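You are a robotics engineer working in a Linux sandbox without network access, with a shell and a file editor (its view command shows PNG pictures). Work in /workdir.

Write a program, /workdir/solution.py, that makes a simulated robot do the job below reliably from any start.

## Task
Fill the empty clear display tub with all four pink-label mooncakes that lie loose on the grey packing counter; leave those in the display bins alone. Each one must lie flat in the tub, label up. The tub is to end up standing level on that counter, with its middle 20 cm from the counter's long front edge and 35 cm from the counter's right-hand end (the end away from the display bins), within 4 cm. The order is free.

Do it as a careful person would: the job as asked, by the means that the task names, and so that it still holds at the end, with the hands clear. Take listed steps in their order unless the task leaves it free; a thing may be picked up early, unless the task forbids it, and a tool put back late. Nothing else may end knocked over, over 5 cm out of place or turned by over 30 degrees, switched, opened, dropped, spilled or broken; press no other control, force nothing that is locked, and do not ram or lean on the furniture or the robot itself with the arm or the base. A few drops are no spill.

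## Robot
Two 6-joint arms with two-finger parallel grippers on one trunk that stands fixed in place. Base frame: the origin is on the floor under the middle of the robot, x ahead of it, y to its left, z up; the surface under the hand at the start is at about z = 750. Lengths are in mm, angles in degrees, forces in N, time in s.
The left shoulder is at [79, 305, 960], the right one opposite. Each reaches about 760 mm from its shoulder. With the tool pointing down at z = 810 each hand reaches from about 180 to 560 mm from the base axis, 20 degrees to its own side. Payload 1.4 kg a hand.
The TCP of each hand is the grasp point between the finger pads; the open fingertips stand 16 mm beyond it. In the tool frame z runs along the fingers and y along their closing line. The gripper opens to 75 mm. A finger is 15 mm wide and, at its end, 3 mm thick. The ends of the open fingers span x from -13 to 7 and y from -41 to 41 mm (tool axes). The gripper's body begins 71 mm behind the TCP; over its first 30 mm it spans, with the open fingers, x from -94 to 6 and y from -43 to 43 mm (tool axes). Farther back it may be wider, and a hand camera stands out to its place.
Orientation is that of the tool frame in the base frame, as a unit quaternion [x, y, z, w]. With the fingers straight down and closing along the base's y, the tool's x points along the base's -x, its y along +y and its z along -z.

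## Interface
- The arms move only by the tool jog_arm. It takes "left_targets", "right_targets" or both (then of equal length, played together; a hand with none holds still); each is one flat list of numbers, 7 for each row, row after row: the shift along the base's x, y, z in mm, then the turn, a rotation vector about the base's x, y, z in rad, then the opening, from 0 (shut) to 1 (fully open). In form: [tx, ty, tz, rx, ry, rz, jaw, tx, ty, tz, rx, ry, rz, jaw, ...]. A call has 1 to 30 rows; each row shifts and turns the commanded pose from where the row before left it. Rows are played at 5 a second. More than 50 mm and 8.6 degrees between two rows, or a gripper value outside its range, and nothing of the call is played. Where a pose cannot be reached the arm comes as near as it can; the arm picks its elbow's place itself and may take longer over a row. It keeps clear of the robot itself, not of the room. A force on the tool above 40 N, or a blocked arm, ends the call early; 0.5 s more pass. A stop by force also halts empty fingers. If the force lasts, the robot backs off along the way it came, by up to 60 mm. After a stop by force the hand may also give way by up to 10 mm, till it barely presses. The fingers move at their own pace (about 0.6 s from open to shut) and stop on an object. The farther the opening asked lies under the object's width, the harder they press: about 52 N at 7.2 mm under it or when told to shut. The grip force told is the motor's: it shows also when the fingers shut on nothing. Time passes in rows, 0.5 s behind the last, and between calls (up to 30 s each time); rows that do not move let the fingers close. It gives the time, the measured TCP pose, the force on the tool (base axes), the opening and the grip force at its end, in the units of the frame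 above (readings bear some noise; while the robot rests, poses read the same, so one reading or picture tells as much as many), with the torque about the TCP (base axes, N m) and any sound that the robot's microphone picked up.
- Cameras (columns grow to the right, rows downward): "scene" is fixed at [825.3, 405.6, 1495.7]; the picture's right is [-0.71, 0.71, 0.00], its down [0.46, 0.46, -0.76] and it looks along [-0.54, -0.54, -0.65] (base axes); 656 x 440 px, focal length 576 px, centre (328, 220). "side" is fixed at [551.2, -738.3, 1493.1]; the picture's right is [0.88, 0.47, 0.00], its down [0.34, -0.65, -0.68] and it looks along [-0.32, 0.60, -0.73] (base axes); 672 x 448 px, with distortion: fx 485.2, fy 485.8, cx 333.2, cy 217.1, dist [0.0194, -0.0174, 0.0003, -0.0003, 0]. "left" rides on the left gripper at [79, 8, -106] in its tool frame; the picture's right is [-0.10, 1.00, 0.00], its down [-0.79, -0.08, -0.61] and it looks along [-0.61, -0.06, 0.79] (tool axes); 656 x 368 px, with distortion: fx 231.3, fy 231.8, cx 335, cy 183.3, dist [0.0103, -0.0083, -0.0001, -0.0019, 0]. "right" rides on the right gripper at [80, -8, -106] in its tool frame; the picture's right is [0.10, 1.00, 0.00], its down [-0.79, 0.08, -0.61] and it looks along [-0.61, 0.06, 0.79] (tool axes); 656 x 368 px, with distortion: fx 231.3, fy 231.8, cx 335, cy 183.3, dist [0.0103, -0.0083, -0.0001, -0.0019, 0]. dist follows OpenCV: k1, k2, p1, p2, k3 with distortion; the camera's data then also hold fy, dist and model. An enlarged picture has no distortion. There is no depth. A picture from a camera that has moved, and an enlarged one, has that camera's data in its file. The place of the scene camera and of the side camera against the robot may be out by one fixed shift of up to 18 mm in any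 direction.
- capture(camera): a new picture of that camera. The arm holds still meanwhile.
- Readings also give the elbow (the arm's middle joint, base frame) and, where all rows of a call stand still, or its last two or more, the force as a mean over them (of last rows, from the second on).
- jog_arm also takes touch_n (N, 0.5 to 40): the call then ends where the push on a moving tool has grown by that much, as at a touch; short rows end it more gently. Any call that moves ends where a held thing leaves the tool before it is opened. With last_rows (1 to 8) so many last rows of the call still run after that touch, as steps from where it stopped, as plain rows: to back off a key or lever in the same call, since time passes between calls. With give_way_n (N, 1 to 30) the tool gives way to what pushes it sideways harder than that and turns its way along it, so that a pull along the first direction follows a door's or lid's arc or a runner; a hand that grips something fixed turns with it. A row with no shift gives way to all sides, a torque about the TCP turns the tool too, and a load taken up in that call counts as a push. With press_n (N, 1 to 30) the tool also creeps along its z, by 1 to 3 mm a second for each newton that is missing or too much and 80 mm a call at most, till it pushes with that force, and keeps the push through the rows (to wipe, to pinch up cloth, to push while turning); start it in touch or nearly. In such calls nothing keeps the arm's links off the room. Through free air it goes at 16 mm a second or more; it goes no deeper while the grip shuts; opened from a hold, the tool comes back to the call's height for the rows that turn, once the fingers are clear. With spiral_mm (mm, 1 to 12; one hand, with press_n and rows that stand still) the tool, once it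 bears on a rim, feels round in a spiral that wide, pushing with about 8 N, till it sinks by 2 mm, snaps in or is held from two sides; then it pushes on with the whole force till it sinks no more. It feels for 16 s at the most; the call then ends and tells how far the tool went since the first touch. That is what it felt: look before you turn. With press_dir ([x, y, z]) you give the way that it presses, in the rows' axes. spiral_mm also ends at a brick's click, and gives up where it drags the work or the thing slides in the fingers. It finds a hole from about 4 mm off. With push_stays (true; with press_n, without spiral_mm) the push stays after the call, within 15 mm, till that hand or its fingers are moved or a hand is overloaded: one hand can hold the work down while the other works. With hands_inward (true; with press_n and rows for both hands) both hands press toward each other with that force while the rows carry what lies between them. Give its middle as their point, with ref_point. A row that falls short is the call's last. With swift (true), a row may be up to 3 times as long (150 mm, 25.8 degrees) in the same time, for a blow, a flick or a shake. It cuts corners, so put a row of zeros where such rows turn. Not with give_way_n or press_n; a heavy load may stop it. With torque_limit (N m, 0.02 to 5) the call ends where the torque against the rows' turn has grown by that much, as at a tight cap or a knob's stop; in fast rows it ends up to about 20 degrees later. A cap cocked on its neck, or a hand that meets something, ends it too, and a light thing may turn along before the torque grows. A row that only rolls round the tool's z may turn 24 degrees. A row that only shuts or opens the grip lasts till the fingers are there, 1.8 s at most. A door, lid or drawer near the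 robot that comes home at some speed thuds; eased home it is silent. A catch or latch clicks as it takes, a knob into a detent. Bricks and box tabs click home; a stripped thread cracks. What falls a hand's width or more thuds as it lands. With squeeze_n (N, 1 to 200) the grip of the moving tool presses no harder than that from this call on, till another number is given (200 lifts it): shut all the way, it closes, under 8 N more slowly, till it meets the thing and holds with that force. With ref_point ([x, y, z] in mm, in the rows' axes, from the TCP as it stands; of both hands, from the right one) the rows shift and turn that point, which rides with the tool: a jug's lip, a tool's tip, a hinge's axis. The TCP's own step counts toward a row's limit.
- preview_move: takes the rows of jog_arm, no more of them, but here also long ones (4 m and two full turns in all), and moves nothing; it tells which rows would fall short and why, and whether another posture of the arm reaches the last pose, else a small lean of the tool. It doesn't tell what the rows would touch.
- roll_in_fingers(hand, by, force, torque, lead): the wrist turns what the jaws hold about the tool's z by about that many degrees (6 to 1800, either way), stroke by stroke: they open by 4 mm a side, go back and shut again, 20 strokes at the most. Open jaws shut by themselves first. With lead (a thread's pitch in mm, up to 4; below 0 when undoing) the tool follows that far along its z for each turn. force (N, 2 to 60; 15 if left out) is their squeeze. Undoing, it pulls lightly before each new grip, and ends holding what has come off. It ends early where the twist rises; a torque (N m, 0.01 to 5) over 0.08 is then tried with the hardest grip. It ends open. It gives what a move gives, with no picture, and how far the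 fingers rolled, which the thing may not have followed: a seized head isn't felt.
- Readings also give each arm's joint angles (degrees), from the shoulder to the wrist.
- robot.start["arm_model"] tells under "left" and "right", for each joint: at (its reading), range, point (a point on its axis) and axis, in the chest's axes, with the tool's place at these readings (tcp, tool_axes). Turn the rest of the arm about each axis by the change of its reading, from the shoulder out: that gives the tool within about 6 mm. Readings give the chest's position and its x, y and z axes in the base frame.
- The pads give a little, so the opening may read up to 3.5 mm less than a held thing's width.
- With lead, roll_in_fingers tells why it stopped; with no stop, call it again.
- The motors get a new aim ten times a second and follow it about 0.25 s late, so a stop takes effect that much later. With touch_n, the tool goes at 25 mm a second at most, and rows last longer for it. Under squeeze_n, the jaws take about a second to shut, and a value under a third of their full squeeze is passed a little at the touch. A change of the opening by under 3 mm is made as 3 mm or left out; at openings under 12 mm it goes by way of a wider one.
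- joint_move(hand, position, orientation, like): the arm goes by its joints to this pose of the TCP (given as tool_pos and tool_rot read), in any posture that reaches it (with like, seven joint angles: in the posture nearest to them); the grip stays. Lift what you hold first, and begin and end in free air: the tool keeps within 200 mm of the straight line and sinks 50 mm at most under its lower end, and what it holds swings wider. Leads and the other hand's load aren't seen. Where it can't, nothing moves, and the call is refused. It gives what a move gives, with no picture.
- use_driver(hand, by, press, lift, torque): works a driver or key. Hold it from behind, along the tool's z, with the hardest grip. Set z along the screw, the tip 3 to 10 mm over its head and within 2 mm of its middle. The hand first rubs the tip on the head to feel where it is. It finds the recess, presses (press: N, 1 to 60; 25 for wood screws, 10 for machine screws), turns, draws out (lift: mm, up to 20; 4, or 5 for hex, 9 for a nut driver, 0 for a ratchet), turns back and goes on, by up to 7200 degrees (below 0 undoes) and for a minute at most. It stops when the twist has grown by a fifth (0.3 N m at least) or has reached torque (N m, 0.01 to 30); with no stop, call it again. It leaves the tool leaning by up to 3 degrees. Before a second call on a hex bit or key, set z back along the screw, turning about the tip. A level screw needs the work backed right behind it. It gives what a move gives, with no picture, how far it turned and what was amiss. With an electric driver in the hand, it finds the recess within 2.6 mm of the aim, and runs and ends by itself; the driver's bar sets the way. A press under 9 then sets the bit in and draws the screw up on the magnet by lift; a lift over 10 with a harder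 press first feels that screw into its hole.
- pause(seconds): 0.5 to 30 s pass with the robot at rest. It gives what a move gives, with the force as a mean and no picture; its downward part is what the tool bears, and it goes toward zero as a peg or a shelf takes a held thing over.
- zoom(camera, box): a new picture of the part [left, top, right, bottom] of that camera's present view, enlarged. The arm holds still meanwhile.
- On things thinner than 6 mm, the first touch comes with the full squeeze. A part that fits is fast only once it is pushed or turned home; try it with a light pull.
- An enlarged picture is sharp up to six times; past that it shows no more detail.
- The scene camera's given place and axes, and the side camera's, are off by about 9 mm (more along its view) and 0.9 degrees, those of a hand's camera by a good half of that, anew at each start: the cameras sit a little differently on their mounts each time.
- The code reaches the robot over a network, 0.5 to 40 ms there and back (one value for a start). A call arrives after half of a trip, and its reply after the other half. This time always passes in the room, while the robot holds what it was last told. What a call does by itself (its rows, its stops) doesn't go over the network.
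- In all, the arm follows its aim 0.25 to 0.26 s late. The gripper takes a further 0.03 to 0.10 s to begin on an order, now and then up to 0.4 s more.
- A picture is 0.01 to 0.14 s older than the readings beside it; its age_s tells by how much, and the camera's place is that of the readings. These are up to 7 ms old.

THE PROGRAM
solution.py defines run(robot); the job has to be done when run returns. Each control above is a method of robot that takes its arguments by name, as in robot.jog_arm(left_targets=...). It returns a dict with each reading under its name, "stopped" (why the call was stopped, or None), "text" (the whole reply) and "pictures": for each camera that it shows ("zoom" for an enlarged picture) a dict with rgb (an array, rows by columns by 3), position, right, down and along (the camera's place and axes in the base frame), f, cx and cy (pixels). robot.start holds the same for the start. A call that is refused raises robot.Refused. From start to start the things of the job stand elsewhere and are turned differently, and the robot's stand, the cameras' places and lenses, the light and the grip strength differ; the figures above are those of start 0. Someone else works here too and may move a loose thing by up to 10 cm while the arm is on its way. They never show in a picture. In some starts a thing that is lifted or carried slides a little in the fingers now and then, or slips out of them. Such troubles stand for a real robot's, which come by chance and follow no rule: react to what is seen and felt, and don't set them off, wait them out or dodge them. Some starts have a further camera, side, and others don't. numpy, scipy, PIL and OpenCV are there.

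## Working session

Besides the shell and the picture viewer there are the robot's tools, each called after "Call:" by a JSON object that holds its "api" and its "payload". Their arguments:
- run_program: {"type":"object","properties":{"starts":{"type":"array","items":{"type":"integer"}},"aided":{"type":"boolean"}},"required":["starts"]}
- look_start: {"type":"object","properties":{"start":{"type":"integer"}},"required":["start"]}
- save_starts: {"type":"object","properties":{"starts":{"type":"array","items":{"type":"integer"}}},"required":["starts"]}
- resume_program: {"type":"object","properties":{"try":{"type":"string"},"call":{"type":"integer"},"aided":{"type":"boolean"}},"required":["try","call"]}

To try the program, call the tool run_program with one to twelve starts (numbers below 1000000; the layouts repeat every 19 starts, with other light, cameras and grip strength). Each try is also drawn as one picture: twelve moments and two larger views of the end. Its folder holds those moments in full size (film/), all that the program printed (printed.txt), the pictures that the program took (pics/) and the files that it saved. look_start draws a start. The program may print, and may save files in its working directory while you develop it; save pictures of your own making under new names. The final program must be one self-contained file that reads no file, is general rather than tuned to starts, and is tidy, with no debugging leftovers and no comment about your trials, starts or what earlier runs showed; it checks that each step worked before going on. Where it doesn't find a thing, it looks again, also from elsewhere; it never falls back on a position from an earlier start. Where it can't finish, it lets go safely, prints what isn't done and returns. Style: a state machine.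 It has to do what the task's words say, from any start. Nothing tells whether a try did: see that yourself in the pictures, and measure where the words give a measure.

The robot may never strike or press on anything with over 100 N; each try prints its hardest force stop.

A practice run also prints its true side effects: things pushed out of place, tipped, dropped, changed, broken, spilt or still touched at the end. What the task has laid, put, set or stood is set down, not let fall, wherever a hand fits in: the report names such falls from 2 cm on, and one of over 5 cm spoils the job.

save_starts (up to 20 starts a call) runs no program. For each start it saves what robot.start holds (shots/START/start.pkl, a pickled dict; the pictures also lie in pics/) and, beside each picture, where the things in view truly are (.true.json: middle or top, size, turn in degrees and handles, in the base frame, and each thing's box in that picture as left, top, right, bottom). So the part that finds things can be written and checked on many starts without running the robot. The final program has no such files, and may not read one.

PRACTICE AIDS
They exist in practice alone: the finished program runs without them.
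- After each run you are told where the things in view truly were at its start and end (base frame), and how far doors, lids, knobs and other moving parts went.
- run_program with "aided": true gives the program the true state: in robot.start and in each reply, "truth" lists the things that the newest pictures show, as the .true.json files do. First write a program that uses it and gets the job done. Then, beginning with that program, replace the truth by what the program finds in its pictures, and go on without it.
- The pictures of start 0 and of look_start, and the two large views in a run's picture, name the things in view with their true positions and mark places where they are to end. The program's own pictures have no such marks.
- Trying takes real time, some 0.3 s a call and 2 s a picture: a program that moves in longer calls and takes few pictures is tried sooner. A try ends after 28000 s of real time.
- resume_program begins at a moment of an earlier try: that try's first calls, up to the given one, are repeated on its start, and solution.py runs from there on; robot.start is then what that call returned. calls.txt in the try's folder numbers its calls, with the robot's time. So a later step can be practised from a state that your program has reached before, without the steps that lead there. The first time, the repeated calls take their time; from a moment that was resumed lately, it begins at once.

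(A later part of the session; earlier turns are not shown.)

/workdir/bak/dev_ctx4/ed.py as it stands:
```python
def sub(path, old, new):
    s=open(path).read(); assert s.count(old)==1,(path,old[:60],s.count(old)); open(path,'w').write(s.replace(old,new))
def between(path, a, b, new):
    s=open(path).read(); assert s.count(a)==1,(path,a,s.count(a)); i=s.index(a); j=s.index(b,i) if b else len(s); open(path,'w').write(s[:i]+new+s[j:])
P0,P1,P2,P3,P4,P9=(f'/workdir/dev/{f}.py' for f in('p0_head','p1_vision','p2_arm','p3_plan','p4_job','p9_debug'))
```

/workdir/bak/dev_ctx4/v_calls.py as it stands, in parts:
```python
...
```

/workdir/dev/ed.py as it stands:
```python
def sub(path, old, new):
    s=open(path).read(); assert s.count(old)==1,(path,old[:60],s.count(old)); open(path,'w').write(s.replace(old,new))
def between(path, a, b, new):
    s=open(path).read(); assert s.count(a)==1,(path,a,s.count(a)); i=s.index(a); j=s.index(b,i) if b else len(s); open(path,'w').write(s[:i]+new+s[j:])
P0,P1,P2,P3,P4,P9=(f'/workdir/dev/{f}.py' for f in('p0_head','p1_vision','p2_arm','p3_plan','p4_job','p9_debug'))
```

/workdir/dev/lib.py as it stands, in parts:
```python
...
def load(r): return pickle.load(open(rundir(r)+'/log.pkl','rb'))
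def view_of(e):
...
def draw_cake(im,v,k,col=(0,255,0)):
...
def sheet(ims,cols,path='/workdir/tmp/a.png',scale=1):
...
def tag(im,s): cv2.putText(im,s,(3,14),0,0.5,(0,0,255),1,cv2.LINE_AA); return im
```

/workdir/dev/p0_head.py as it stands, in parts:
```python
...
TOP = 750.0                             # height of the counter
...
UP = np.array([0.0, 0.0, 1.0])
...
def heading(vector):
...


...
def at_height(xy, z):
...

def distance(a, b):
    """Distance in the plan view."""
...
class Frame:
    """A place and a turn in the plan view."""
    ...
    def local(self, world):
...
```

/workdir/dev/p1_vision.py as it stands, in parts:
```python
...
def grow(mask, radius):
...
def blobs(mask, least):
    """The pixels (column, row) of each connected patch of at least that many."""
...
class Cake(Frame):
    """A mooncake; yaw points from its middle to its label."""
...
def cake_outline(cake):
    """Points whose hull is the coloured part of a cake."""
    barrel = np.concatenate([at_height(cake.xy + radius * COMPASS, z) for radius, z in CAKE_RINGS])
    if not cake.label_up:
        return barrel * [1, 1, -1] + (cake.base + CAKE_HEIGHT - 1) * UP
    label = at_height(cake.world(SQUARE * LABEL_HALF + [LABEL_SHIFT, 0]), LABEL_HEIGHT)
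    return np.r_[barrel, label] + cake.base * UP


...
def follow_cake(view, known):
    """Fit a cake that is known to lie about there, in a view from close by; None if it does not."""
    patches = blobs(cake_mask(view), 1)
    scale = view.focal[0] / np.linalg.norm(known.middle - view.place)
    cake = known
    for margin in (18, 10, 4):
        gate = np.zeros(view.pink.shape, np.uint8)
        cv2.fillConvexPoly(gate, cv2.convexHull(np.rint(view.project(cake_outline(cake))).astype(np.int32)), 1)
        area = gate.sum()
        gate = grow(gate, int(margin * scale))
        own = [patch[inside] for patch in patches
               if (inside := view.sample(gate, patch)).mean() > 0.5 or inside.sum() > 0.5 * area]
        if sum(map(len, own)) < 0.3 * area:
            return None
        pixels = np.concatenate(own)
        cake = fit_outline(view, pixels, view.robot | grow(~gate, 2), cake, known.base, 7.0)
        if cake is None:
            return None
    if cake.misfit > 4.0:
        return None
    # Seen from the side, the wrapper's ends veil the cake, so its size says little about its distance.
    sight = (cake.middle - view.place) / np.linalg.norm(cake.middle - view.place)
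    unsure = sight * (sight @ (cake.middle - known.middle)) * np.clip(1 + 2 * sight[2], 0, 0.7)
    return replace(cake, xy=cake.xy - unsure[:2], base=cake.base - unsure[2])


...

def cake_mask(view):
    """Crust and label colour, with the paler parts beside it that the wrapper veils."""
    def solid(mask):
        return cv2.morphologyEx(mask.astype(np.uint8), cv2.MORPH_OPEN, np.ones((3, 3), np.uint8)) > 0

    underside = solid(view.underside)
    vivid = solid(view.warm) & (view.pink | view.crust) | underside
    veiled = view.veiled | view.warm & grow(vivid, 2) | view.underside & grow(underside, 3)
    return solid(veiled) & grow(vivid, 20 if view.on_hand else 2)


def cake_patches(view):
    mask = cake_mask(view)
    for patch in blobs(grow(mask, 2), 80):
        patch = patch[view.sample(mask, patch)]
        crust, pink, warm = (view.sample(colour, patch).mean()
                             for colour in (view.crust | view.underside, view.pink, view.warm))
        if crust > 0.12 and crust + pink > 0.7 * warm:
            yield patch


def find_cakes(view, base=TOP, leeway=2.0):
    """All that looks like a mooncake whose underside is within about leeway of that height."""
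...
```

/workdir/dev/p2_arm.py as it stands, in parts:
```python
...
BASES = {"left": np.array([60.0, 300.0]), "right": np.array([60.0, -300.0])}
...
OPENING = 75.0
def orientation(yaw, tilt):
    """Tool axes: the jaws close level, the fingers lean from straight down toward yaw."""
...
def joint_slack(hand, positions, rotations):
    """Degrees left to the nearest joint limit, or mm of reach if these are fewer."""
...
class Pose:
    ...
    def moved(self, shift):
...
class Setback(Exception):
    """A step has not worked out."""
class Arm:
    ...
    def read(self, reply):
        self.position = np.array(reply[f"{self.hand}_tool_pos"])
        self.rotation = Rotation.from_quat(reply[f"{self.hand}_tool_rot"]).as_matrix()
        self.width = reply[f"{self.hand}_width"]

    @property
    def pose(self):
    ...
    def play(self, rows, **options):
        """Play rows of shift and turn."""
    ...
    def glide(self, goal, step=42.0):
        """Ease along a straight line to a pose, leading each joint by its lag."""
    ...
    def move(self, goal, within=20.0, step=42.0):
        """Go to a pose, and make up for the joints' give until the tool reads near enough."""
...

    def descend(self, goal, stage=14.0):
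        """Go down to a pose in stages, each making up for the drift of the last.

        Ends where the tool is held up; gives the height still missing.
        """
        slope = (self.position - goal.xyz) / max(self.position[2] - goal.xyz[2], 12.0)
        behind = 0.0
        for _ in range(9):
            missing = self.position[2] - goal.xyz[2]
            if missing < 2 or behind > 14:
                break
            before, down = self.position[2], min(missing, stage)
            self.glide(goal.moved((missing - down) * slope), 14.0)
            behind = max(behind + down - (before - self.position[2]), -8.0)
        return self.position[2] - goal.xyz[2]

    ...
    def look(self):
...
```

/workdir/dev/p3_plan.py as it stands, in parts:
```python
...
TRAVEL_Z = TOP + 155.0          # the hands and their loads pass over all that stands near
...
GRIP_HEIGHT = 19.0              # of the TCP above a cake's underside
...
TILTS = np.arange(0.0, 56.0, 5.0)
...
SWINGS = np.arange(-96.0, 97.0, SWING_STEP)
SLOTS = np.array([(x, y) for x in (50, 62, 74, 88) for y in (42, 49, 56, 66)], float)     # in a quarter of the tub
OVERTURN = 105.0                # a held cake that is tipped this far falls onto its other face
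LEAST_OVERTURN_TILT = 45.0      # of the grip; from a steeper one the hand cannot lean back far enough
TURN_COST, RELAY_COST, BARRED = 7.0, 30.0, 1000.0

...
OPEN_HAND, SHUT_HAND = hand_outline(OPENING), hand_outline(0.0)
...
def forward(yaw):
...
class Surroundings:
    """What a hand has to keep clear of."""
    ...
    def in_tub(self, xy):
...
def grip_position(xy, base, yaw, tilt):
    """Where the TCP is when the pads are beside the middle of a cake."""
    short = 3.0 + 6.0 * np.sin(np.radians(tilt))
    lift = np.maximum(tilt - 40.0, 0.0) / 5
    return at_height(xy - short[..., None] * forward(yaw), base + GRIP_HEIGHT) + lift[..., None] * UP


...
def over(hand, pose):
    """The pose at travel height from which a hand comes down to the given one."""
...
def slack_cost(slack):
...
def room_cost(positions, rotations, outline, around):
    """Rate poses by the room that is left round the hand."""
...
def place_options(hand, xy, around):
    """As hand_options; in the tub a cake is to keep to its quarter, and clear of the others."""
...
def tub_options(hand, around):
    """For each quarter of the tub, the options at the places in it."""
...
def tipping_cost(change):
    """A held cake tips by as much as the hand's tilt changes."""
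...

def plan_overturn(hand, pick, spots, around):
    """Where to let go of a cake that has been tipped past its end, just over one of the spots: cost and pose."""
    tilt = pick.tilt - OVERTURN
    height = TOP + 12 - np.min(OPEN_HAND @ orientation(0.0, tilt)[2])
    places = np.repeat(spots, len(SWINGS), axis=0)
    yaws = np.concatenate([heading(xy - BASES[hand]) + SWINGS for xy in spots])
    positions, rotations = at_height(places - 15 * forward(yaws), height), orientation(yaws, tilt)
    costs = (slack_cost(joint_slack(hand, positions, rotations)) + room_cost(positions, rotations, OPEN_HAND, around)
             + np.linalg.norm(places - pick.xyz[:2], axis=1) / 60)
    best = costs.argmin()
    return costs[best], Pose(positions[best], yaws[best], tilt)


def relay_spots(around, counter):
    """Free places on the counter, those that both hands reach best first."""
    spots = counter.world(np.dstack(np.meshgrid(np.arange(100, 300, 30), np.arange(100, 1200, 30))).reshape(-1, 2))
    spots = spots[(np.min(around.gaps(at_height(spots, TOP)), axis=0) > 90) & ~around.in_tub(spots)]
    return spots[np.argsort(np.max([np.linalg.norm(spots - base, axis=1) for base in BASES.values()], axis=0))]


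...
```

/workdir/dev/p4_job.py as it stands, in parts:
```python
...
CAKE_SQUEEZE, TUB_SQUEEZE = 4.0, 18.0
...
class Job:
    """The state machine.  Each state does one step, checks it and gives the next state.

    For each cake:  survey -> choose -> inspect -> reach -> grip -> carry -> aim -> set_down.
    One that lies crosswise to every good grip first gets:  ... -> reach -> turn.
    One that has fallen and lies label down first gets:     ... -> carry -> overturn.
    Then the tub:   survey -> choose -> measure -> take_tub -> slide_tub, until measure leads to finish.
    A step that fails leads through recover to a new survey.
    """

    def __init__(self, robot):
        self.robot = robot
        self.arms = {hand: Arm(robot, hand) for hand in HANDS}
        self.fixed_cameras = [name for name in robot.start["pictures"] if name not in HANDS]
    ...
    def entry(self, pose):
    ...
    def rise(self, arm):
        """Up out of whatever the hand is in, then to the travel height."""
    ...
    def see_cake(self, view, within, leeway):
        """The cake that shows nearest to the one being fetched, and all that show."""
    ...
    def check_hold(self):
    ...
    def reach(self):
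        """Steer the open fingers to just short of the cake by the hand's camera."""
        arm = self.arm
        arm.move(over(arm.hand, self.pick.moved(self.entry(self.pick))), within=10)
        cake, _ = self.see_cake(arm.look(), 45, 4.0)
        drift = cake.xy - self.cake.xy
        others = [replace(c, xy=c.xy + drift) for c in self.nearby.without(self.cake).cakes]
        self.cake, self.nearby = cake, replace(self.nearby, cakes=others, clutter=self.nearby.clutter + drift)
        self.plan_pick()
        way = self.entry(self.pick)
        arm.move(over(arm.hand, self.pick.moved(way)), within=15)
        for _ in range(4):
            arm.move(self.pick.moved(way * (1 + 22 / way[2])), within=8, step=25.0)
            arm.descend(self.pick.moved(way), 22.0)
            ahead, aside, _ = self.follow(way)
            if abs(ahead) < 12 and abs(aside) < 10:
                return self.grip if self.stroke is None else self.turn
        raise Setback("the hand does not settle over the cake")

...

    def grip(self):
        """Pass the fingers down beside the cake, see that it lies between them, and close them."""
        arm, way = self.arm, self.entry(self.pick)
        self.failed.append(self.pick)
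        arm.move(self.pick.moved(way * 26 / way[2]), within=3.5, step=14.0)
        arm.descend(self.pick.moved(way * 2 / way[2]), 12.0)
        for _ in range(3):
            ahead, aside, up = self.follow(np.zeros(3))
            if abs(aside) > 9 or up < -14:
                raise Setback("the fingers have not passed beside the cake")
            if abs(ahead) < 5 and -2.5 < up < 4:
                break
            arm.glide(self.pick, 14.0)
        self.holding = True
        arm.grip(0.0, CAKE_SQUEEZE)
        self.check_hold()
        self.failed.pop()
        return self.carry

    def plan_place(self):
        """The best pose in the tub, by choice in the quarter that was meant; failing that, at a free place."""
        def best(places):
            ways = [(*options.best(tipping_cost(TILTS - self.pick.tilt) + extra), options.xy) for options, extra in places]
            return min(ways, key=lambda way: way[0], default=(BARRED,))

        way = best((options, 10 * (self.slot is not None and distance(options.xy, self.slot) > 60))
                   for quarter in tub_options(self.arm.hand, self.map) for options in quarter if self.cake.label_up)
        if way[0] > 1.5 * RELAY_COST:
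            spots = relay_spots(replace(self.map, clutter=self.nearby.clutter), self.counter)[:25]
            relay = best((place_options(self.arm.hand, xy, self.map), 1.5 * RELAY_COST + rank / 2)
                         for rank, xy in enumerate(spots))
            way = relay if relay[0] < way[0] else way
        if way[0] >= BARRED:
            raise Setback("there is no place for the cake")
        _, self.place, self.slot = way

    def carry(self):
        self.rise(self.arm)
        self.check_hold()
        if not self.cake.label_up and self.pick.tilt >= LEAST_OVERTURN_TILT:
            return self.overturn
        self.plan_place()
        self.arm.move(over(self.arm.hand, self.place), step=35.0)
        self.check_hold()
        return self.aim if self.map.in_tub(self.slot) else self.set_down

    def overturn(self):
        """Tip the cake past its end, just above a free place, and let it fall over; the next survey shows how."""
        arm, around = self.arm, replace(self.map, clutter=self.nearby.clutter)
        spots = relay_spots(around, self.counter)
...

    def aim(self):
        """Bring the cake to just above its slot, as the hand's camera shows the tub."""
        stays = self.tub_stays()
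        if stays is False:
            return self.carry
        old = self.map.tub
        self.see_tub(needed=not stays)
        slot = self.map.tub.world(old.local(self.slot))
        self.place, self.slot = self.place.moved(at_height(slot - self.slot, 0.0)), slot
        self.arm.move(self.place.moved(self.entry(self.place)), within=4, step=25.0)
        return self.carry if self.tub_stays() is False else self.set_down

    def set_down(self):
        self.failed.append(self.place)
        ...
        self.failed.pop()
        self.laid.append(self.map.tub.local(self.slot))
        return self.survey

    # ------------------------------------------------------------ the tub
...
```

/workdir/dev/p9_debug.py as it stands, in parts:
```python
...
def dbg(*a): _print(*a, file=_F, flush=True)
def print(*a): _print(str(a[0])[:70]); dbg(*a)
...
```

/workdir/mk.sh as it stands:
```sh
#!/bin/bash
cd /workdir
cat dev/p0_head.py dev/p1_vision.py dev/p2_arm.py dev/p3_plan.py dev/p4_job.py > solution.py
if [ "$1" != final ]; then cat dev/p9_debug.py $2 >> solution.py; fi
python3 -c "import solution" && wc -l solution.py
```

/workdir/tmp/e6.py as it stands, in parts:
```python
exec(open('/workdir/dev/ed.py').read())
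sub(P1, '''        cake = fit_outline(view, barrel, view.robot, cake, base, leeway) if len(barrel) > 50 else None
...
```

Call:
{"api": "run_program", "payload": {"starts": [218,219,220], "aided": true}}

```text
start 218: the program ran to its end; ended at 1017 s after 583 calls; force stops 1, the hardest at 45 N; side effects: mooncake tipped; picture: runs/023_start218/film.png
truly, at the start (base frame, mm): mooncake middle [299.0, 170.0, 762.0], turned 134.0 degrees; clear display tub top [354.0, -154.0, 754.0], turned 87.0 degrees; mooncake middle [462.0, 208.0, 762.0], turned 159.0 degrees; mooncake middle [324.0, -546.0, 762.0], turned -76.0 degrees; mooncake middle [700.0, 66.0, 762.0], turned 25.0 degrees; clear display tub middle [354.0, -154.0, 787.0], turned 87.0 degrees; packing counter top [630.0, 185.0, 750.0], turned -90.0 degrees
truly, at the end (base frame, mm): mooncake middle [299.0, 170.0, 762.0], turned 134.0 degrees; clear display tub top [432.0, -248.0, 754.0], turned 89.0 degrees; mooncake middle [371.0, -196.0, 766.0]; mooncake middle [339.0, -496.0, 762.0]; mooncake middle [502.0, -203.0, 766.0]; clear display tub middle [432.0, -248.0, 787.0], turned 89.0 degrees; packing counter top [630.0, 185.0, 750.0], turned -90.0 degrees
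truly, parts that move: shop scale tare button slides from 0 (shut) to 2 (open) mm: -0 at the start, -0 to -0 on the way, -0 at the end; left counter cupboard door turns from 0 (shut) to 108 (open) degrees: 0 at the start, 0 to 0 on the way, 0 at the end; green print button slides from 0 (shut) to 3 (open) mm: -0 at the start, -0 to -0 on the way, -0 at the end; printer power switch turns from -10 (shut) to 10 (open) degrees: 10 at the start, 10 to 10 on the way, 10 at the end; right counter cupboard door turns from 0 (shut) to 108 (open) degrees: 0 at the start, 0 to 0 on the way, 0 at the end; printer cover turns from 0 (shut) to 105 (open) degrees: -0 at the start, -0 to -0 on the way, -0 at the end
reach: the cake does not show before the fingers
reach: the cake does not show where it was
reach: the cake does not show where it was
reach: the cake does not show where it was
reach: the cake does not show where it was
reach: the cake does not show before the fingers
reach: the cake does not show before the fingers
reach: the cake does not show where it was
reach: the cake does not show where it was
reach: the cake does not show where it was
reach: the cake does not show before the fingers
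grip: the cake does not show before the fingers
grip: the cake does not show before the fingers
grip: stopped in row 1 (right hand): the force on the tool passed its 
grip: the cake does not show before the fingers
Not done: 2 of the 4 cakes not seen lying flat, label up, in the tub.

start 219: the program crashed; ended at 95 s after 57 calls; force stops 0; side effects: mooncake is still touched; picture: runs/023_start219/film.png
truly, at the start (base frame, mm): mooncake middle [347.0, 369.0, 762.0], turned -62.0 degrees; clear display tub top [341.0, 15.0, 754.0], turned 89.0 degrees; mooncake middle [490.0, 235.0, 762.0], turned 101.0 degrees; mooncake middle [291.0, -234.0, 762.0], turned 62.0 degrees; mooncake middle [608.0, 248.0, 762.0], turned -39.0 degrees; clear display tub middle [341.0, 15.0, 787.0], turned 89.0 degrees; packing counter top [580.0, 85.0, 750.0], turned -90.0 degrees; shop scale tare button middle [527.0, 415.0, 814.0], slid to -0.0 (shut 0.0, open 2.0); red-label pastry middle [670.0, 39.0, 762.0], turned -90.0 degrees
truly, at the end (base frame, mm): mooncake middle [347.0, 369.0, 762.0], turned -62.0 degrees; clear display tub top [341.0, 15.0, 754.0], turned 89.0 degrees; mooncake middle [462.0, 259.0, 893.0]; mooncake middle [291.0, -234.0, 762.0], turned 62.0 degrees; mooncake middle [587.0, 247.0, 762.0]; clear display tub middle [341.0, 15.0, 787.0], turned 89.0 degrees; packing counter top [580.0, 85.0, 750.0], turned -90.0 degrees; shop scale tare button middle [527.0, 415.0, 814.0], slid to -0.0 (shut 0.0, open 2.0); printer power switch middle [768.0, 228.0, 862.0], turned to 10.0 degrees (shut -10.0, open 10.0); shop scale middle [670.0, 475.0, 960.0], turned -90.0 degrees; green print button middle [767.0, 137.0, 859.0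], slid to -0.0 (shut 0.0, open 3.0); red-label pastry middle [670.0, 39.0, 762.0], turned -90.0 degrees; top counter drawer middle [454.0, 547.0, 647.0], slid to 0.0 (shut 0.0, open 475.0); label printer middle [819.0, 180.0, 802.0], turned -90.0 degrees; printer cover middle [866.0, 180.0, 862.0], turned to -0.0 degrees (shut 0.0, open 105.0)
truly, parts that move: shop scale tare button slides from 0 (shut) to 2 (open) mm: -0 at the start, -0 to -0 on the way, -0 at the end; top counter drawer slides from 0 (shut) to 475 (open) mm: 0 at the start, 0 to 0 on the way, 0 at the end; printer power switch turns from -10 (shut) to 10 (open) degrees: 10 at the start, 10 to 10 on the way, 10 at the end; green print button slides from 0 (shut) to 3 (open) mm: -0 at the start, -0 to -0 on the way, -0 at the end; printer cover turns from 0 (shut) to 105 (open) degrees: -0 at the start, -0 to -0 on the way, -0 at the end; second counter drawer slides from 0 (shut) to 475 (open) mm: 0 at the start, 0 to 0 on the way, 0 at the end
Traceback (most recent call last):
  File "solution.py", line 1699, in run
    try: _J.run()
         ~~~~~~^^
  File "solution.py", line 1144, in run
    state = state()
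  File "solution.py", line 1677, in g
    if name in ('carry', 'aim'): o = f"slot {self.slot} {self.place.yaw:.0f}/{self.place.tilt:.0f} w {a.width} tub {self.map.tub.xy} {self.map.tub.yaw:.1f}"
                                                         ^^^^^^^^^^^^^^
AttributeError: 'NoneType' object has no attribute 'yaw'

start 220: the program crashed; ended at 38 s after 26 calls; force stops 0; side effects: mooncake is still touched; picture: runs/023_start220/film.png
truly, at the start (base frame, mm): mooncake middle [366.0, 421.0, 762.0], turned 73.0 degrees; clear display tub top [440.0, 65.0, 754.0], turned -90.0 degrees; mooncake middle [462.0, 293.0, 762.0], turned -18.0 degrees; mooncake middle [427.0, -184.0, 762.0], turned 131.0 degrees; mooncake middle [636.0, 230.0, 762.0], turned -1.0 degrees; clear display tub middle [440.0, 65.0, 787.0], turned -90.0 degrees; packing counter top [630.0, 135.0, 750.0], turned -90.0 degrees; shop scale tare button middle [576.0, 465.0, 814.0], slid to -0.0 (shut 0.0, open 2.0)
truly, at the end (base frame, mm): mooncake middle [363.0, 401.0, 886.0]; clear display tub top [440.0, 65.0, 754.0], turned -90.0 degrees; mooncake middle [462.0, 293.0, 762.0], turned -18.0 degrees; mooncake middle [427.0, -184.0, 762.0], turned 131.0 degrees; mooncake middle [636.0, 230.0, 762.0], turned -1.0 degrees; clear display tub middle [440.0, 65.0, 787.0], turned -90.0 degrees; packing counter top [630.0, 135.0, 750.0], turned -90.0 degrees; shop scale tare button middle [576.0, 465.0, 814.0], slid to -0.0 (shut 0.0, open 2.0); shop scale middle [720.0, 525.0, 960.0], turned -90.0 degrees; second counter drawer middle [503.0, 597.0, 534.0], slid to 0.0 (shut 0.0, open 475.0)
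truly, parts that move: shop scale tare button slides from 0 (shut) to 2 (open) mm: -0 at the start, -0 to -0 on the way, -0 at the end; second counter drawer slides from 0 (shut) to 475 (open) mm: 0 at the start, 0 to 0 on the way, 0 at the end; third counter drawer slides from 0 (shut) to 475 (open) mm: 0 at the start, 0 to 0 on the way, 0 at the end
Traceback (most recent call last):
  File "solution.py", line 1699, in run
    try: _J.run()
         ~~~~~~^^
  File "solution.py", line 1144, in run
    state = state()
  File "solution.py", line 1677, in g
    if name in ('carry', 'aim'): o = f"slot {self.slot} {self.place.yaw:.0f}/{self.place.tilt:.0f} w {a.width} tub {self.map.tub.xy} {self.map.tub.yaw:.1f}"
                                                         ^^^^^^^^^^^^^^
AttributeError: 'NoneType' object has no attribute 'yaw'
```

```bash
cd /workdir && python3 - <<'EOF'
exec(open('/workdir/dev/ed.py').read())
sub(P9,"if name in ('carry', 'aim'): o","if name in ('carry', 'aim') and self.place: o")
EOF
grep -vE "^      \[|survey" runs/023_start218/dbg.txt | cut -c1-150 | awk 'NR<=22 || (NR>=48 && NR<=92)'
```

```text
[4 6s] prepare [array([-1.8,  0.2, 11. ]), array([-3.3, -3.6,  3.9])]
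[10 13s] choose right [299.3 168.8] -> None
[12 22s] inspect [302.7 163.1] y135 b749.8 l1.09 m0.5 err[ 3.7 -6.9] pick 135/45 clutter 0 nearest 322
reach: the cake does not show before the fingers
[20 34s] recover 
[26 47s] choose right [299.7 169. ] -> None
[28 53s] inspect [303.1 162.9] y136 b749.8 l1.09 m0.5 err[ 4.1 -7.1] pick 136/45 clutter 0 nearest 321
reach: the cake does not show where it was
[31 61s] recover 
[38 78s] choose left [464.4 209.6] -> None
[40 82s] inspect [451.1 207.6] y162 b749.7 l1.07 m0.4 err[-10.9  -0.4] pick -24/45 clutter 0 nearest 217
reach: the cake does not show where it was
[43 87s] recover 
[48 94s] choose right [299.5 168.9] -> None
[50 100s] inspect [302.9 163.1] y136 b749.8 l1.09 m0.4 err[ 3.9 -6.9] pick 136/45 clutter 0 nearest 318
reach: the cake does not show where it was
[53 108s] recover 
[59 120s] choose right [299.9 168.4] -> None
[61 126s] inspect [303.  162.8] y136 b749.6 l1.08 m0.5 err[ 4.  -7.2] pick 136/45 clutter 0 nearest 318
reach: the cake does not show where it was
[64 134s] recover 
[70 146s] choose right [299.2 169.1] -> None
      follow [-4.4 -0.1 -7.8] [461.7 222.4] y-145 b741.6 l0.20 m1.5 err[5.7 3.4] t0
      follow [-3.1  0.1 -7.9] [462.5 222.4] y-145 b740.8 l0.20 m1.0 err[6.5 3.4] t0
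      follow [-2.6 -0.  -7.9] [462.8 222.3] y-145 b740.4 l0.20 m0.9 err[6.8 3.3] t0
[163 314s] grip off [0.2 1.9 7. ] z 766.4 w 63.4
[167 324s] carry slot [ 304.1 -104.2] -6/5 w 60.1 tub [ 357.6 -156.8] 87.3
[171 326s] aim slot [307.  -90.7] -6/5 w 60.1 tub [ 361.6 -142.1] 88.5
[182 338s] set_down z 779.1 off [ 2.4 -0.   6.1]
[189 350s] choose right [ 329.4 -551. ] -> None
[191 357s] inspect [ 314.3 -539. ] y-72 b749.8 l1.06 m0.5 err[-9.7  7. ] pick -72/45 clutter 0 nearest 303
reach: the cake does not show before the fingers
[199 369s] recover 
[204 377s] choose right [ 395.5 -506. ] -> None
[206 384s] inspect [ 377.4 -498. ] y-69 b749.6 l1.05 m0.6 err[-9.6  4. ] pick -69/45 clutter 0 nearest 243
      follow [ 5.9  7.7 -0.5] [ 382.3 -502.1] y-66 b748.1 l0.95 m1.2 err[-4.7 -0.1] t45
[212 392s] reach [ 382.3 -502.1] y-66 b748.1 l0.95 m1.2 err[-4.7 -0.1] pick -66/45
      follow [ 2.8  3.3 -3. ] [ 385.3 -501.8] y-66 b747.5 l0.95 m1.3 err[-1.7  0.2] t45
      follow [0.9 0.5 1.3] [ 386.3 -503. ] y-66 b748.8 l0.95 m1.8 err[-0.7 -1. ] t45
[219 399s] grip off [ 1.8  0.6 -0.4] z 768.4 w 54.4
[221 402s] carry slot None -6/5 w 54.4 tub [ 357.8 -155.7] 87.3
   OVERTURN label 0.9539609734143973 pick -66.0025682903841 45.0
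[229 423s] overturn Pose(xyz=array([ 378. , -481.2,  907.6]), yaw=-127.9449690502677, tilt=-0.4595469727206519)
[235 435s] choose right [ 353.1 -519.9] -> None
[237 442s] inspect [ 333.6 -506. ] y44 b749.3 l0.00 m0.5 err[-11.4   6. ] pick 38/45 clutter 0 nearest 284
      follow [13.  -0.3 -9.1] [ 349.6 -499.5] y40 b740.8 l0.00 m1.9 err[ 4.6 12.5] t45
      follow [ 3.5  0.5 -0.6] [ 352.3 -498.4] y40 b740.5 l0.00 m2.0 err[ 7.3 13.6] t45
[246 454s] reach [ 352.3 -498.4] y40 b740.5 l0.00 m2.0 err[ 7.3 13.6] pick 34/45
grip: the cake does not show before the fingers
[253 462s] recover 
[258 469s] choose right [ 353.  -519.5] -> None
[260 476s] inspect [ 333.6 -506.1] y40 b749.3 l0.00 m0.6 err[-11.4   5.9] pick 34/45 clutter 0 nearest 282
      follow [13.7  0.8 -6.1] [ 349.5 -499.3] y40 b741.2 l0.00 m1.9 err[ 4.5 12.7] t45
      follow [ 2.   0.9 -1.1] [ 352.1 -498.4] y40 b740.1 l0.00 m1.9 err[ 7.1 13.6] t45
[269 488s] reach [ 352.1 -498.4] y40 b740.1 l0.00 m1.9 err[ 7.1 13.6] pick 34/45
grip: the cake does not show before the fingers
[276 496s] recover 
[281 504s] choose right [ 353. -520.] -> None
[283 511s] inspect [ 333.6 -505.8] y40 b749.3 l0.00 m0.6 err[-11.4   6.2] pick -36/0 clutter 0 nearest 286 STROKE [ 26. -60.] [ 48.6 -10.9]
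      follow [ 1.7  3.5 -0.6] [ 340.7 -506.1] y40 b744.3 l0.00 m0.3 err[-4.3  5.9] t0
[289 519s] reach [ 340.7 -506.1] y40 b744.3 l0.00 m0.3 err[-4.3  5.9] pick -36/0 STROKE [ 26. -60.] [ 48.6 -10.9]
[301 538s] turn [ 370.3 -472.4  805.4]
[307 546s] choose right [ 338.8 -509. ] -> None
[309 553s] inspect [ 319.9 -495.9] y100 b749.3 l0.00 m0.7 err[-11.1   5.1] pick -80/45 clutter 0 nearest 296
      follow [  5.9   6.9 -10. ] [ 327.1 -502. ] y104 b739.6 l0.00 m1.0 err[-3.9 -1. ] t45
[315 562s] reach [ 327.1 -502. ] y104 b739.6 l0.00 m1.0 err[-3.9 -1. ] pick -76/45
   STOP 321 stopped in row 1 (right hand): the force on the tool passed its limit at 45 N (the readings are from after the stop); the commanded pose i
```

```bash
cd /workdir && cat > dev/v_pick.py <<'EOF'
exec(open('/workdir/dev/lib.py').read())
r=sys.argv[1]; ns=list(map(int,sys.argv[2:])); ims=[]; L=[e for e in load(r) if e['kind']=='cap']
for n in ns:
    e=min(L,key=lambda e:abs(e['n']-n)); v=view_of(e); im=v.rgb.copy()
    for k in find_cakes(v,TOP,4.): draw_cake(im,v,k)
    h=e['camera']; ims.append(tag(im,f"{e['n']} {e['state']} {np.array(e['last'].get(h+'_tool_pos',0))}"))
sheet(ims,2 if len(ims)<5 else 3,scale=1 if len(ims)<5 else 0.66)
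EOF
grep -vE "^      \[|survey" runs/023_start218/dbg.txt | cut -c1-150 | awk 'NR>=36 && NR<48'; python3 dev/v_calls.py 23:218 13 20 | cut -c1-120;  python3 dev/v_calls.py 23:218 316 323 | cut -c1-130; python3 dev/v_pick.py 23:218 14 18 30 42 243 249
```

```text
reach: the cake does not show where it was
[119 250s] recover 
[125 263s] choose left [463.6 209.6] -> None
[127 266s] inspect [449.7 207.7] y162 b749.6 l1.07 m0.4 err[-12.3  -0.3] pick -24/45 clutter 0 nearest 211
reach: the cake does not show where it was
[130 271s] recover 
[136 284s] choose left [464.1 208.8] -> None
[138 288s] inspect [449.4 208.1] y162 b749.6 l1.09 m0.4 err[-12.6   0.1] pick -18/45 clutter 0 nearest 211
      follow [ 9.9 15.6  4.3] [477.1 217.7] y-145 b729.1 l0.20 m0.8 err[16.1  7.7] t0
      follow [-1.9 10.3 -2.6] [471.4 226. ] y-145 b728.3 l0.20 m0.7 err[15.4  8. ] t0
      follow [-6.7  3.8 12. ] [463.4 225.8] y-145 b740.3 l0.20 m1.1 err[7.4 5.8] t0
[152 306s] reach [463.4 225.8] y-145 b740.3 l0.20 m1.1 err[7.4 5.8] pick 35/0
13 reach r 23 d [ 46.1   8.9 -27.8] j1.0 -> [302.5 101.  904.5] F [-4.2 -3.6 -0.1] w 75.0 0.0   
14 reach cap right 
15 reach r 1 d [-5.6  9.5  0.3] j1.0 -> [299.2 107.5 904.1] F [-5.2 -4.9 -0.8] w 75.0 0.0   
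16 reach r 6 d [ 37.5  27.8 -78. ] j1.0 -> [334.3 138.3 827.5] F [-4.8 -2.3  1.2] w 75.0 0.0   
17 reach r 3 d [-15.3   8.7 -25.9] j1.0 -> [324.5 148.7 807.1] F [ 0.4 -0.1  2.4] w 75.0 0.1   
18 reach cap right 
19 recover r 7 d [0. 0. 0.] j1.0 -> [324.4 148.6 806.9] F [-0.2  0.4  2.5] w 75.0 0.1   
20 recover r 6 d [-19.3 -38.8 111.6] j1.0 -> [302.1 110.4 903.8] F [ 4.4  5.8 -0.1] w 75.0 0.0   
316 grip r 3 d [ 14.4 -12.6 -17.5] j1.0 -> [ 321.3 -476.9  785.8] F [-1.7  0.9  2.9] w 74.8 0.1   
317 grip r 2 d [  1.7  -8.3 -12.1] j1.0 -> [ 324.  -485.9  774.3] F [0.  1.6 1. ] w 74.8 0.0   
318 grip r 2 d [  0.8  -7.2 -12.2] j1.0 -> [ 322.6 -488.5  765.1] F [-7.   8.6 12.7] w 74.5 0.1   
319 grip r 1 d [ 2.7 -5.  -3.6] j1.0 -> [ 322.5 -488.9  764.6] F [-7.1 12.9 20.3] w 74.5 0.0   
320 grip r 1 d [ 2.4 -4.8 -3.1] j1.0 -> [ 323.  -489.7  763.9] F [-10.1  20.   29.1] w 74.5 0.0   
321 grip r 1 d [-2.7 -1.8 -4.6] j1.0 -> [ 320.  -487.3  764.4] F [0.3 1.9 3.1] w 74.8 0.9 stopped in row 1  the force on the tool 
322 recover r 7 d [0. 0. 0.] j1.0 -> [ 320.  -487.3  764.4] F [0.8 2.5 2.8] w 74.8 0.0   
323 recover r 5 d [-4.9 29.3 50.3] j1.0 -> [ 316.2 -460.4  810.5] F [ 2.9 -1.4 -3.5] w 74.8 0.1   
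```

View /workdir/tmp/a.png

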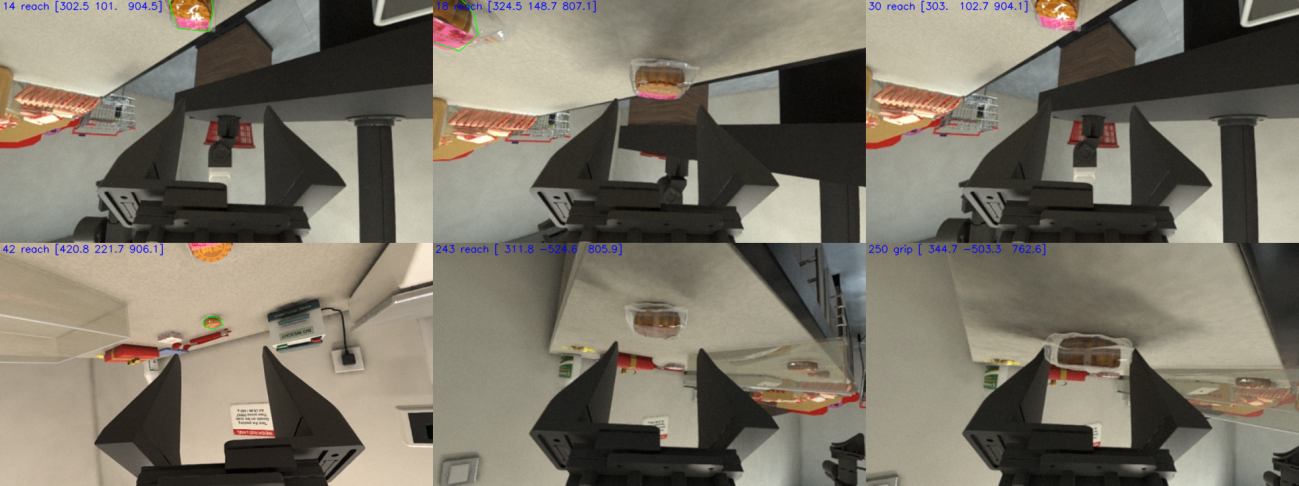

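```bash
cd /workdir && python3 - <<'EOF'
exec(open('/workdir/dev/lib.py').read())
import collections
F=collections.defaultdict(list); big=[]
for d in sorted(glob.glob('/workdir/runs/0[12]*/log.pkl')):
    r=int(d.split('/')[-2][:3])
    if r not in (17,18,20,22): continue
    for e in pickle.load(open(d,'rb')):
        if e['kind']=='jog':
            h=e['hand']; f=e['reply'][h+'_contact_force']; F[e['state']].append(f)
            if f[2]>11: big.append((d.split('/')[-2],e['n'],e['state'],f,e['reply'][h+'_tool_pos'][2]))
for s,f in F.items(): f=np.array(f); print(s,len(f),'Fz',np.percentile(f[:,2],[50,90,99,100]),'|F|',np.percentile(np.linalg.norm(f,axis=1),[50,99,100]))
print(len(big)); [print(b) for b in big[:25]]
import re
T=[int(m) for d in glob.glob('/workdir/runs/02[02]_*/dbg.txt') for m in re.findall(r'\] reach .*pick -?\d+/(\d+)',open(d).read())]; print(sorted(collections.Counter(5*(t//5) for t in T).items()))
EOF
```

```text
prepare 80 Fz [-2.3 -0.9  2.8  3.7] |F| [4.  7.3 7.4]
survey 981 Fz [-2.1  0.3  2.   3.3] |F| [ 4.  10.5 13.5]
inspect 189 Fz [-1.3  0.6  2.2  3. ] |F| [ 5.5 12.7 14.4]
reach 806 Fz [0.7 2.2 3.2 3.8] |F| [ 3.7 12.7 14.9]
turn 261 Fz [-0.2  2.3  3.5  5.1] |F| [ 4.6 13.8 15.8]
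grip 770 Fz [ 1.5  2.5  3.3 14.1] |F| [ 2.9 15.4 19.3]
carry 501 Fz [-1.9 -0.4  0.9  1.7] |F| [ 4.2 13.2 15.7]
aim 163 Fz [-0.2  1.9  3.1  3.7] |F| [ 6.2 15.5 16.3]
set_down 1956 Fz [ 1.7  3.9  7.7 10.9] |F| [ 2.8 10.4 15.3]
choose 85 Fz [-2.5 -1.   0.3  0.7] |F| [4.3 7.1 7.5]
recover 39 Fz [0.6 1.9 4.8 5.2] |F| [ 3.9 11.  11.7]
take_tub 415 Fz [1.3 2.5 3.2 3.6] |F| [2.5 9.  9.9]
slide_tub 300 Fz [-0.8  1.3  3.3  4.5] |F| [ 3.5 11.4 12.2]
measure 58 Fz [0.3 2.2 3.3 3.5] |F| [3.1 5.9 6.1]
finish 38 Fz [-1.5  1.6  2.4  2.4] |F| [3.6 7.  7.4]
2
('017_start9', 28, 'grip', [-7.9, 2.8, 11.5], 761.2)
('017_start9', 30, 'grip', [-12.4, 4.5, 14.1], 761.2)
[(0, 24), (5, 11), (10, 6), (15, 7), (20, 13), (25, 10), (30, 4), (35, 5), (40, 6), (45, 4), (50, 1), (55, 5)]
```

```bash
cd /workdir && cat > tmp/e7.py <<'EOF'
exec(open('/workdir/dev/ed.py').read())
# vision
between(P1, "def cake_mask(view)", "def cake_patches", '''def cake_mask(view, undersides=True):
    """The colours of crust and label, and of undersides, with the paler parts beside them that the wrapper veils."""
    def solid(mask):
        return cv2.morphologyEx(mask.astype(np.uint8), cv2.MORPH_OPEN, np.ones((3, 3), np.uint8)) > 0

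    vivid, brown = solid(view.warm) & (view.pink | view.crust), solid(view.underside & undersides)
    veiled = view.veiled | view.warm & grow(vivid, 2) | view.underside & grow(brown, 3)
    return solid(veiled) & grow(vivid | brown, 20 if view.on_hand else 2)


''')
sub(P1, "patches = blobs(cake_mask(view), 1)", "patches = blobs(cake_mask(view, undersides=not known.label_up), 1)")
# arm
sub(P2, '''        self.width = reply[f"{self.hand}_width"]
''', '''        self.width = reply[f"{self.hand}_width"]
        self.pressing = reply[f"{self.hand}_contact_force"][2] > 7.5
''')
between(P2, "    def descend(self", "    def grip(self", '''    def ease_off(self):
        self.play([(0, 0, 5.0, 0, 0, 0)])

    def descend(self, goal, stage=14.0):
        """Go down to a pose in stages, each making up for the drift of the last.

        Ends where the tool is held up; gives the height still missing.
        """
        slope = (self.position - goal.xyz) / max(self.position[2] - goal.xyz[2], 12.0)
        behind = 0.0
        for _ in range(9):
            missing = self.position[2] - goal.xyz[2]
            if missing < 2:
                break
            before, down = self.position[2], min(missing, stage)
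            self.glide(goal.moved((missing - down) * slope), 14.0)
            short = down - (before - self.position[2])
            behind = max(behind + short, -8.0)
            if behind > 14 or self.pressing and short > 2:
                self.ease_off()
                break
        return self.position[2] - goal.xyz[2]

    def touch_down(self, lowest):
        """Creep down to that height; where the tool no longer follows, ease off and stop."""
        heights = [self.position[2]]
        while heights[-1] > lowest:
            self.play([(0, 0, -1.6, 0, 0, 0)] * 2)
            heights.append(self.position[2])
            if len(heights) > 2 and (self.pressing or heights[-3] - heights[-1] < 2.2):
                self.ease_off()
                return

''')
# plan
between(P3, "OVERTURN = 105.0", "TURN_COST, RELAY", '''OVERTURN_FROM, OVERTURN_TO = 50.0, -55.0       # tipped from the one tilt to the other, a cake falls onto its other face
OVERTURN_HEIGHT = 66.0          # of the TCP at that last tilt, so that the fingers' racks clear the counter
''')
sub(P3, '''    if not cake.label_up:
        options.costs[TILTS < LEAST_OVERTURN_TILT] += RELAY_COST / 2
''', '')
between(P3, "def plan_overturn", "def relay_spots", '''def plan_overturn(hand, pick, spots, around):
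    """Where a held cake is best set down to be turned over: the cost, the pose and the spot."""
    places = np.repeat(spots, len(SWINGS), axis=0)
    yaws = np.array([heading(xy - BASES[hand]) + swing for xy in spots for swing in SWINGS])
    costs = np.linalg.norm(places - pick.xyz[:2], axis=1) / 60
    for tilt, height in ((pick.tilt, GRIP_HEIGHT), (OVERTURN_FROM, GRIP_HEIGHT), (OVERTURN_TO, OVERTURN_HEIGHT)):
        positions, rotations = at_height(places, TOP + height), orientation(yaws, tilt)
        costs += slack_cost(joint_slack(hand, positions, rotations)) + room_cost(positions, rotations, OPEN_HAND, around)
    xy, yaw = places[costs.argmin()], yaws[costs.argmin()]
    return costs.min(), Pose(grip_position(xy, TOP, yaw, pick.tilt), yaw, pick.tilt), xy


''')
sub(P3, "np.arange(100, 300, 30), np.arange(100, 1200, 30)", "np.arange(120, 301, 30), np.arange(120, 1200, 30)")
# job
sub(P4, "... -> carry -> overturn.", "... -> carry -> set_down -> overturn.")
between(P4, "    def plan_place(self)", "    def aim(self)", '''    def plan_place(self):
        """The best pose in the tub, by choice in the quarter that was meant; failing that, at a free place."""
        def best(places):
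            ways = [(*options.best(tipping_cost(TILTS - self.pick.tilt) + extra), options.xy) for options, extra in places]
            return min(ways, key=lambda way: way[0], default=(BARRED,))

        hand, around = self.arm.hand, replace(self.map, clutter=self.nearby.clutter)
        spots = relay_spots(around, self.counter)
        if not self.cake.label_up:
            way = plan_overturn(hand, self.pick, spots, around) if len(spots) else (BARRED,)
        else:
            way = best((options, 10 * (self.slot is not None and distance(options.xy, self.slot) > 60))
                       for quarter in tub_options(hand, self.map) for options in quarter)
            if way[0] > 1.5 * RELAY_COST:
                relay = best((place_options(hand, xy, around), 1.5 * RELAY_COST + rank / 2)
                             for rank, xy in enumerate(spots[:25]))
                way = relay if relay[0] < way[0] else way
        if way[0] >= BARRED:
            raise Setback("there is no place for the cake")
        _, self.place, self.slot = way

    def carry(self):
        self.rise(self.arm)
        self.check_hold()
        self.plan_place()
        self.arm.move(over(self.arm.hand, self.place), step=35.0)
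        self.check_hold()
        return self.aim if self.map.in_tub(self.slot) else self.set_down

''')
sub(P4, '''        self.laid.append(self.map.tub.local(self.slot))
        return self.survey
''', '''        if self.map.in_tub(self.slot):
            self.laid.append(self.map.tub.local(self.slot))
        return self.survey if self.cake.label_up else self.overturn

    def overturn(self):
        """Take the cake anew with the hand leaning forward, lean back till it is past its end, and let it tip over.

        The next survey shows how it lies then.
        """
        arm, yaw = self.arm, self.place.yaw
        base = TOP + arm.position[2] - self.place.xyz[2]
        self.pick = Pose(grip_position(self.slot, base, yaw, OVERTURN_FROM), yaw, OVERTURN_FROM)
        arm.move(arm.pose.moved(10 * UP), step=14.0)
        arm.move(self.pick.moved(10 * UP), within=4, step=14.0)
        arm.descend(self.pick, 12.0)
        self.holding = True
        arm.grip(0.0, CAKE_SQUEEZE)
        self.check_hold()
        release = Pose(at_height(self.slot, base + OVERTURN_HEIGHT), yaw, OVERTURN_TO)
        arm.move(self.pick.moved(75 * UP), step=20.0)
        arm.move(release.moved(30 * UP), within=8)
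        self.check_hold()
        arm.descend(release, 16.0)
        arm.grip(OPENING, CAKE_SQUEEZE)
        self.holding = False
        arm.move(release.moved(50 * UP), step=25.0)
        arm.move(Pose(at_height(self.slot, TRAVEL_Z), yaw, 0.0))
        return self.survey
''')
sub(P4, '''            arm.glide(self.pick, 14.0)
        self.holding = True
''', '''            arm.glide(self.pick, 14.0)
            if arm.pressing:
                arm.ease_off()
                break
        self.holding = True
''')
sub(P4, '''        arm.move(over(arm.hand, self.pick.moved(self.entry(self.pick))), within=10)
        cake, _ = self.see_cake(arm.look(), 45, 4.0)
''', '''        back = -4 * max(self.pick.tilt - 30, 0) * at_height(forward(self.pick.yaw), 0.0)
        arm.move(over(arm.hand, self.pick.moved(self.entry(self.pick) + back)), within=10)
        cake, _ = self.see_cake(arm.look(), 45, 4.0)
        if not cake.whole:
            cake.yaw = self.cake.yaw
''')
sub(P3, '''    short = 3.0 + 6.0 * np.sin(np.radians(tilt))
    lift = np.maximum(tilt - 40.0, 0.0) / 5
''', '''    short = 3.0 + 6.0 * np.sin(np.radians(tilt))
    lift = np.maximum(tilt - 40.0, 0.0) / 5
''')
EOF
python3 tmp/e7.py; cat > dev/x_flip.py <<'EOF'

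import sys as _sys
_FL = dict(left=3)
Cake.label_up = property(lambda s: s.label > 0 and not (_FL['left'] > 0 and _sys._getframe(1).f_code.co_name in ('plan_place', 'set_down', 'choose_move')))
_ov0 = Job.overturn
def _ov1(self):
    dbg('   OVERTURN label', self.cake.label, 'at', self.slot, self.place.yaw, self.place.tilt); r = _ov0(self); _FL['left'] -= 1; return r
_ov1.__name__ = 'overturn'; Job.overturn = _ov1
EOF
./mk.sh dev dev/x_flip.py; python3 - <<'EOF'
exec(open('/workdir/dev/lib.py').read())
print(grip_position(np.array([300.,0]),TOP,10.,50.0))
import time; t=time.time()
A=Surroundings(Frame(np.array([450.,-100]),0.),[],[]); sp=relay_spots(A,Frame(np.array([230.,-650]),0.))
for h,xy in(('left',(600,200)),('right',(300,-500)),('right',(450,-120))):
  for tilt in (0.,25.,50.): print(h,plan_overturn(h,Pose(at_height(xy,770),0.,tilt),sp,A))
print(time.time()-t)
EOF
```

```text
1729 solution.py
[292.5  -1.3 771. ]
left (np.float64(10.662693217794612), Pose(xyz=array([348.6, 247.3, 769. ]), yaw=np.float64(62.21759296819271), tilt=0.0), array([350., 250.]))
left (np.float64(10.74125897641715), Pose(xyz=array([347.4, 245.1, 769. ]), yaw=np.float64(62.21759296819271), tilt=25.0), array([350., 250.]))
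left (np.float64(11.37616908025334), Pose(xyz=array([346.5, 243.3, 771. ]), yaw=np.float64(62.21759296819271), tilt=50.0), array([350., 250.]))
right (np.float64(8.30140731559756), Pose(xyz=array([ 350.7, -437.1,  769. ]), yaw=np.float64(-103.76932762433871), tilt=0.0), array([ 350., -440.]))
right (np.float64(8.30140731559756), Pose(xyz=array([ 351.3, -434.6,  769. ]), yaw=np.float64(-103.76932762433871), tilt=25.0), array([ 350., -440.]))
right (np.float64(9.260662530204886), Pose(xyz=array([ 345.2, -415.9,  771. ]), yaw=np.float64(51.227745317954174), tilt=50.0), array([ 350., -410.]))
right (np.float64(11.877737519050449), Pose(xyz=array([ 348.4, -412.5,  769. ]), yaw=np.float64(57.227745317954174), tilt=0.0), array([ 350., -410.]))
right (np.float64(11.877737519050449), Pose(xyz=array([ 347. , -414.7,  769. ]), yaw=np.float64(57.227745317954174), tilt=25.0), array([ 350., -410.]))
right (np.float64(12.657344723433042), Pose(xyz=array([ 345.2, -415.9,  771. ]), yaw=np.float64(51.227745317954174), tilt=50.0), array([ 350., -410.]))
4.653982162475586
```

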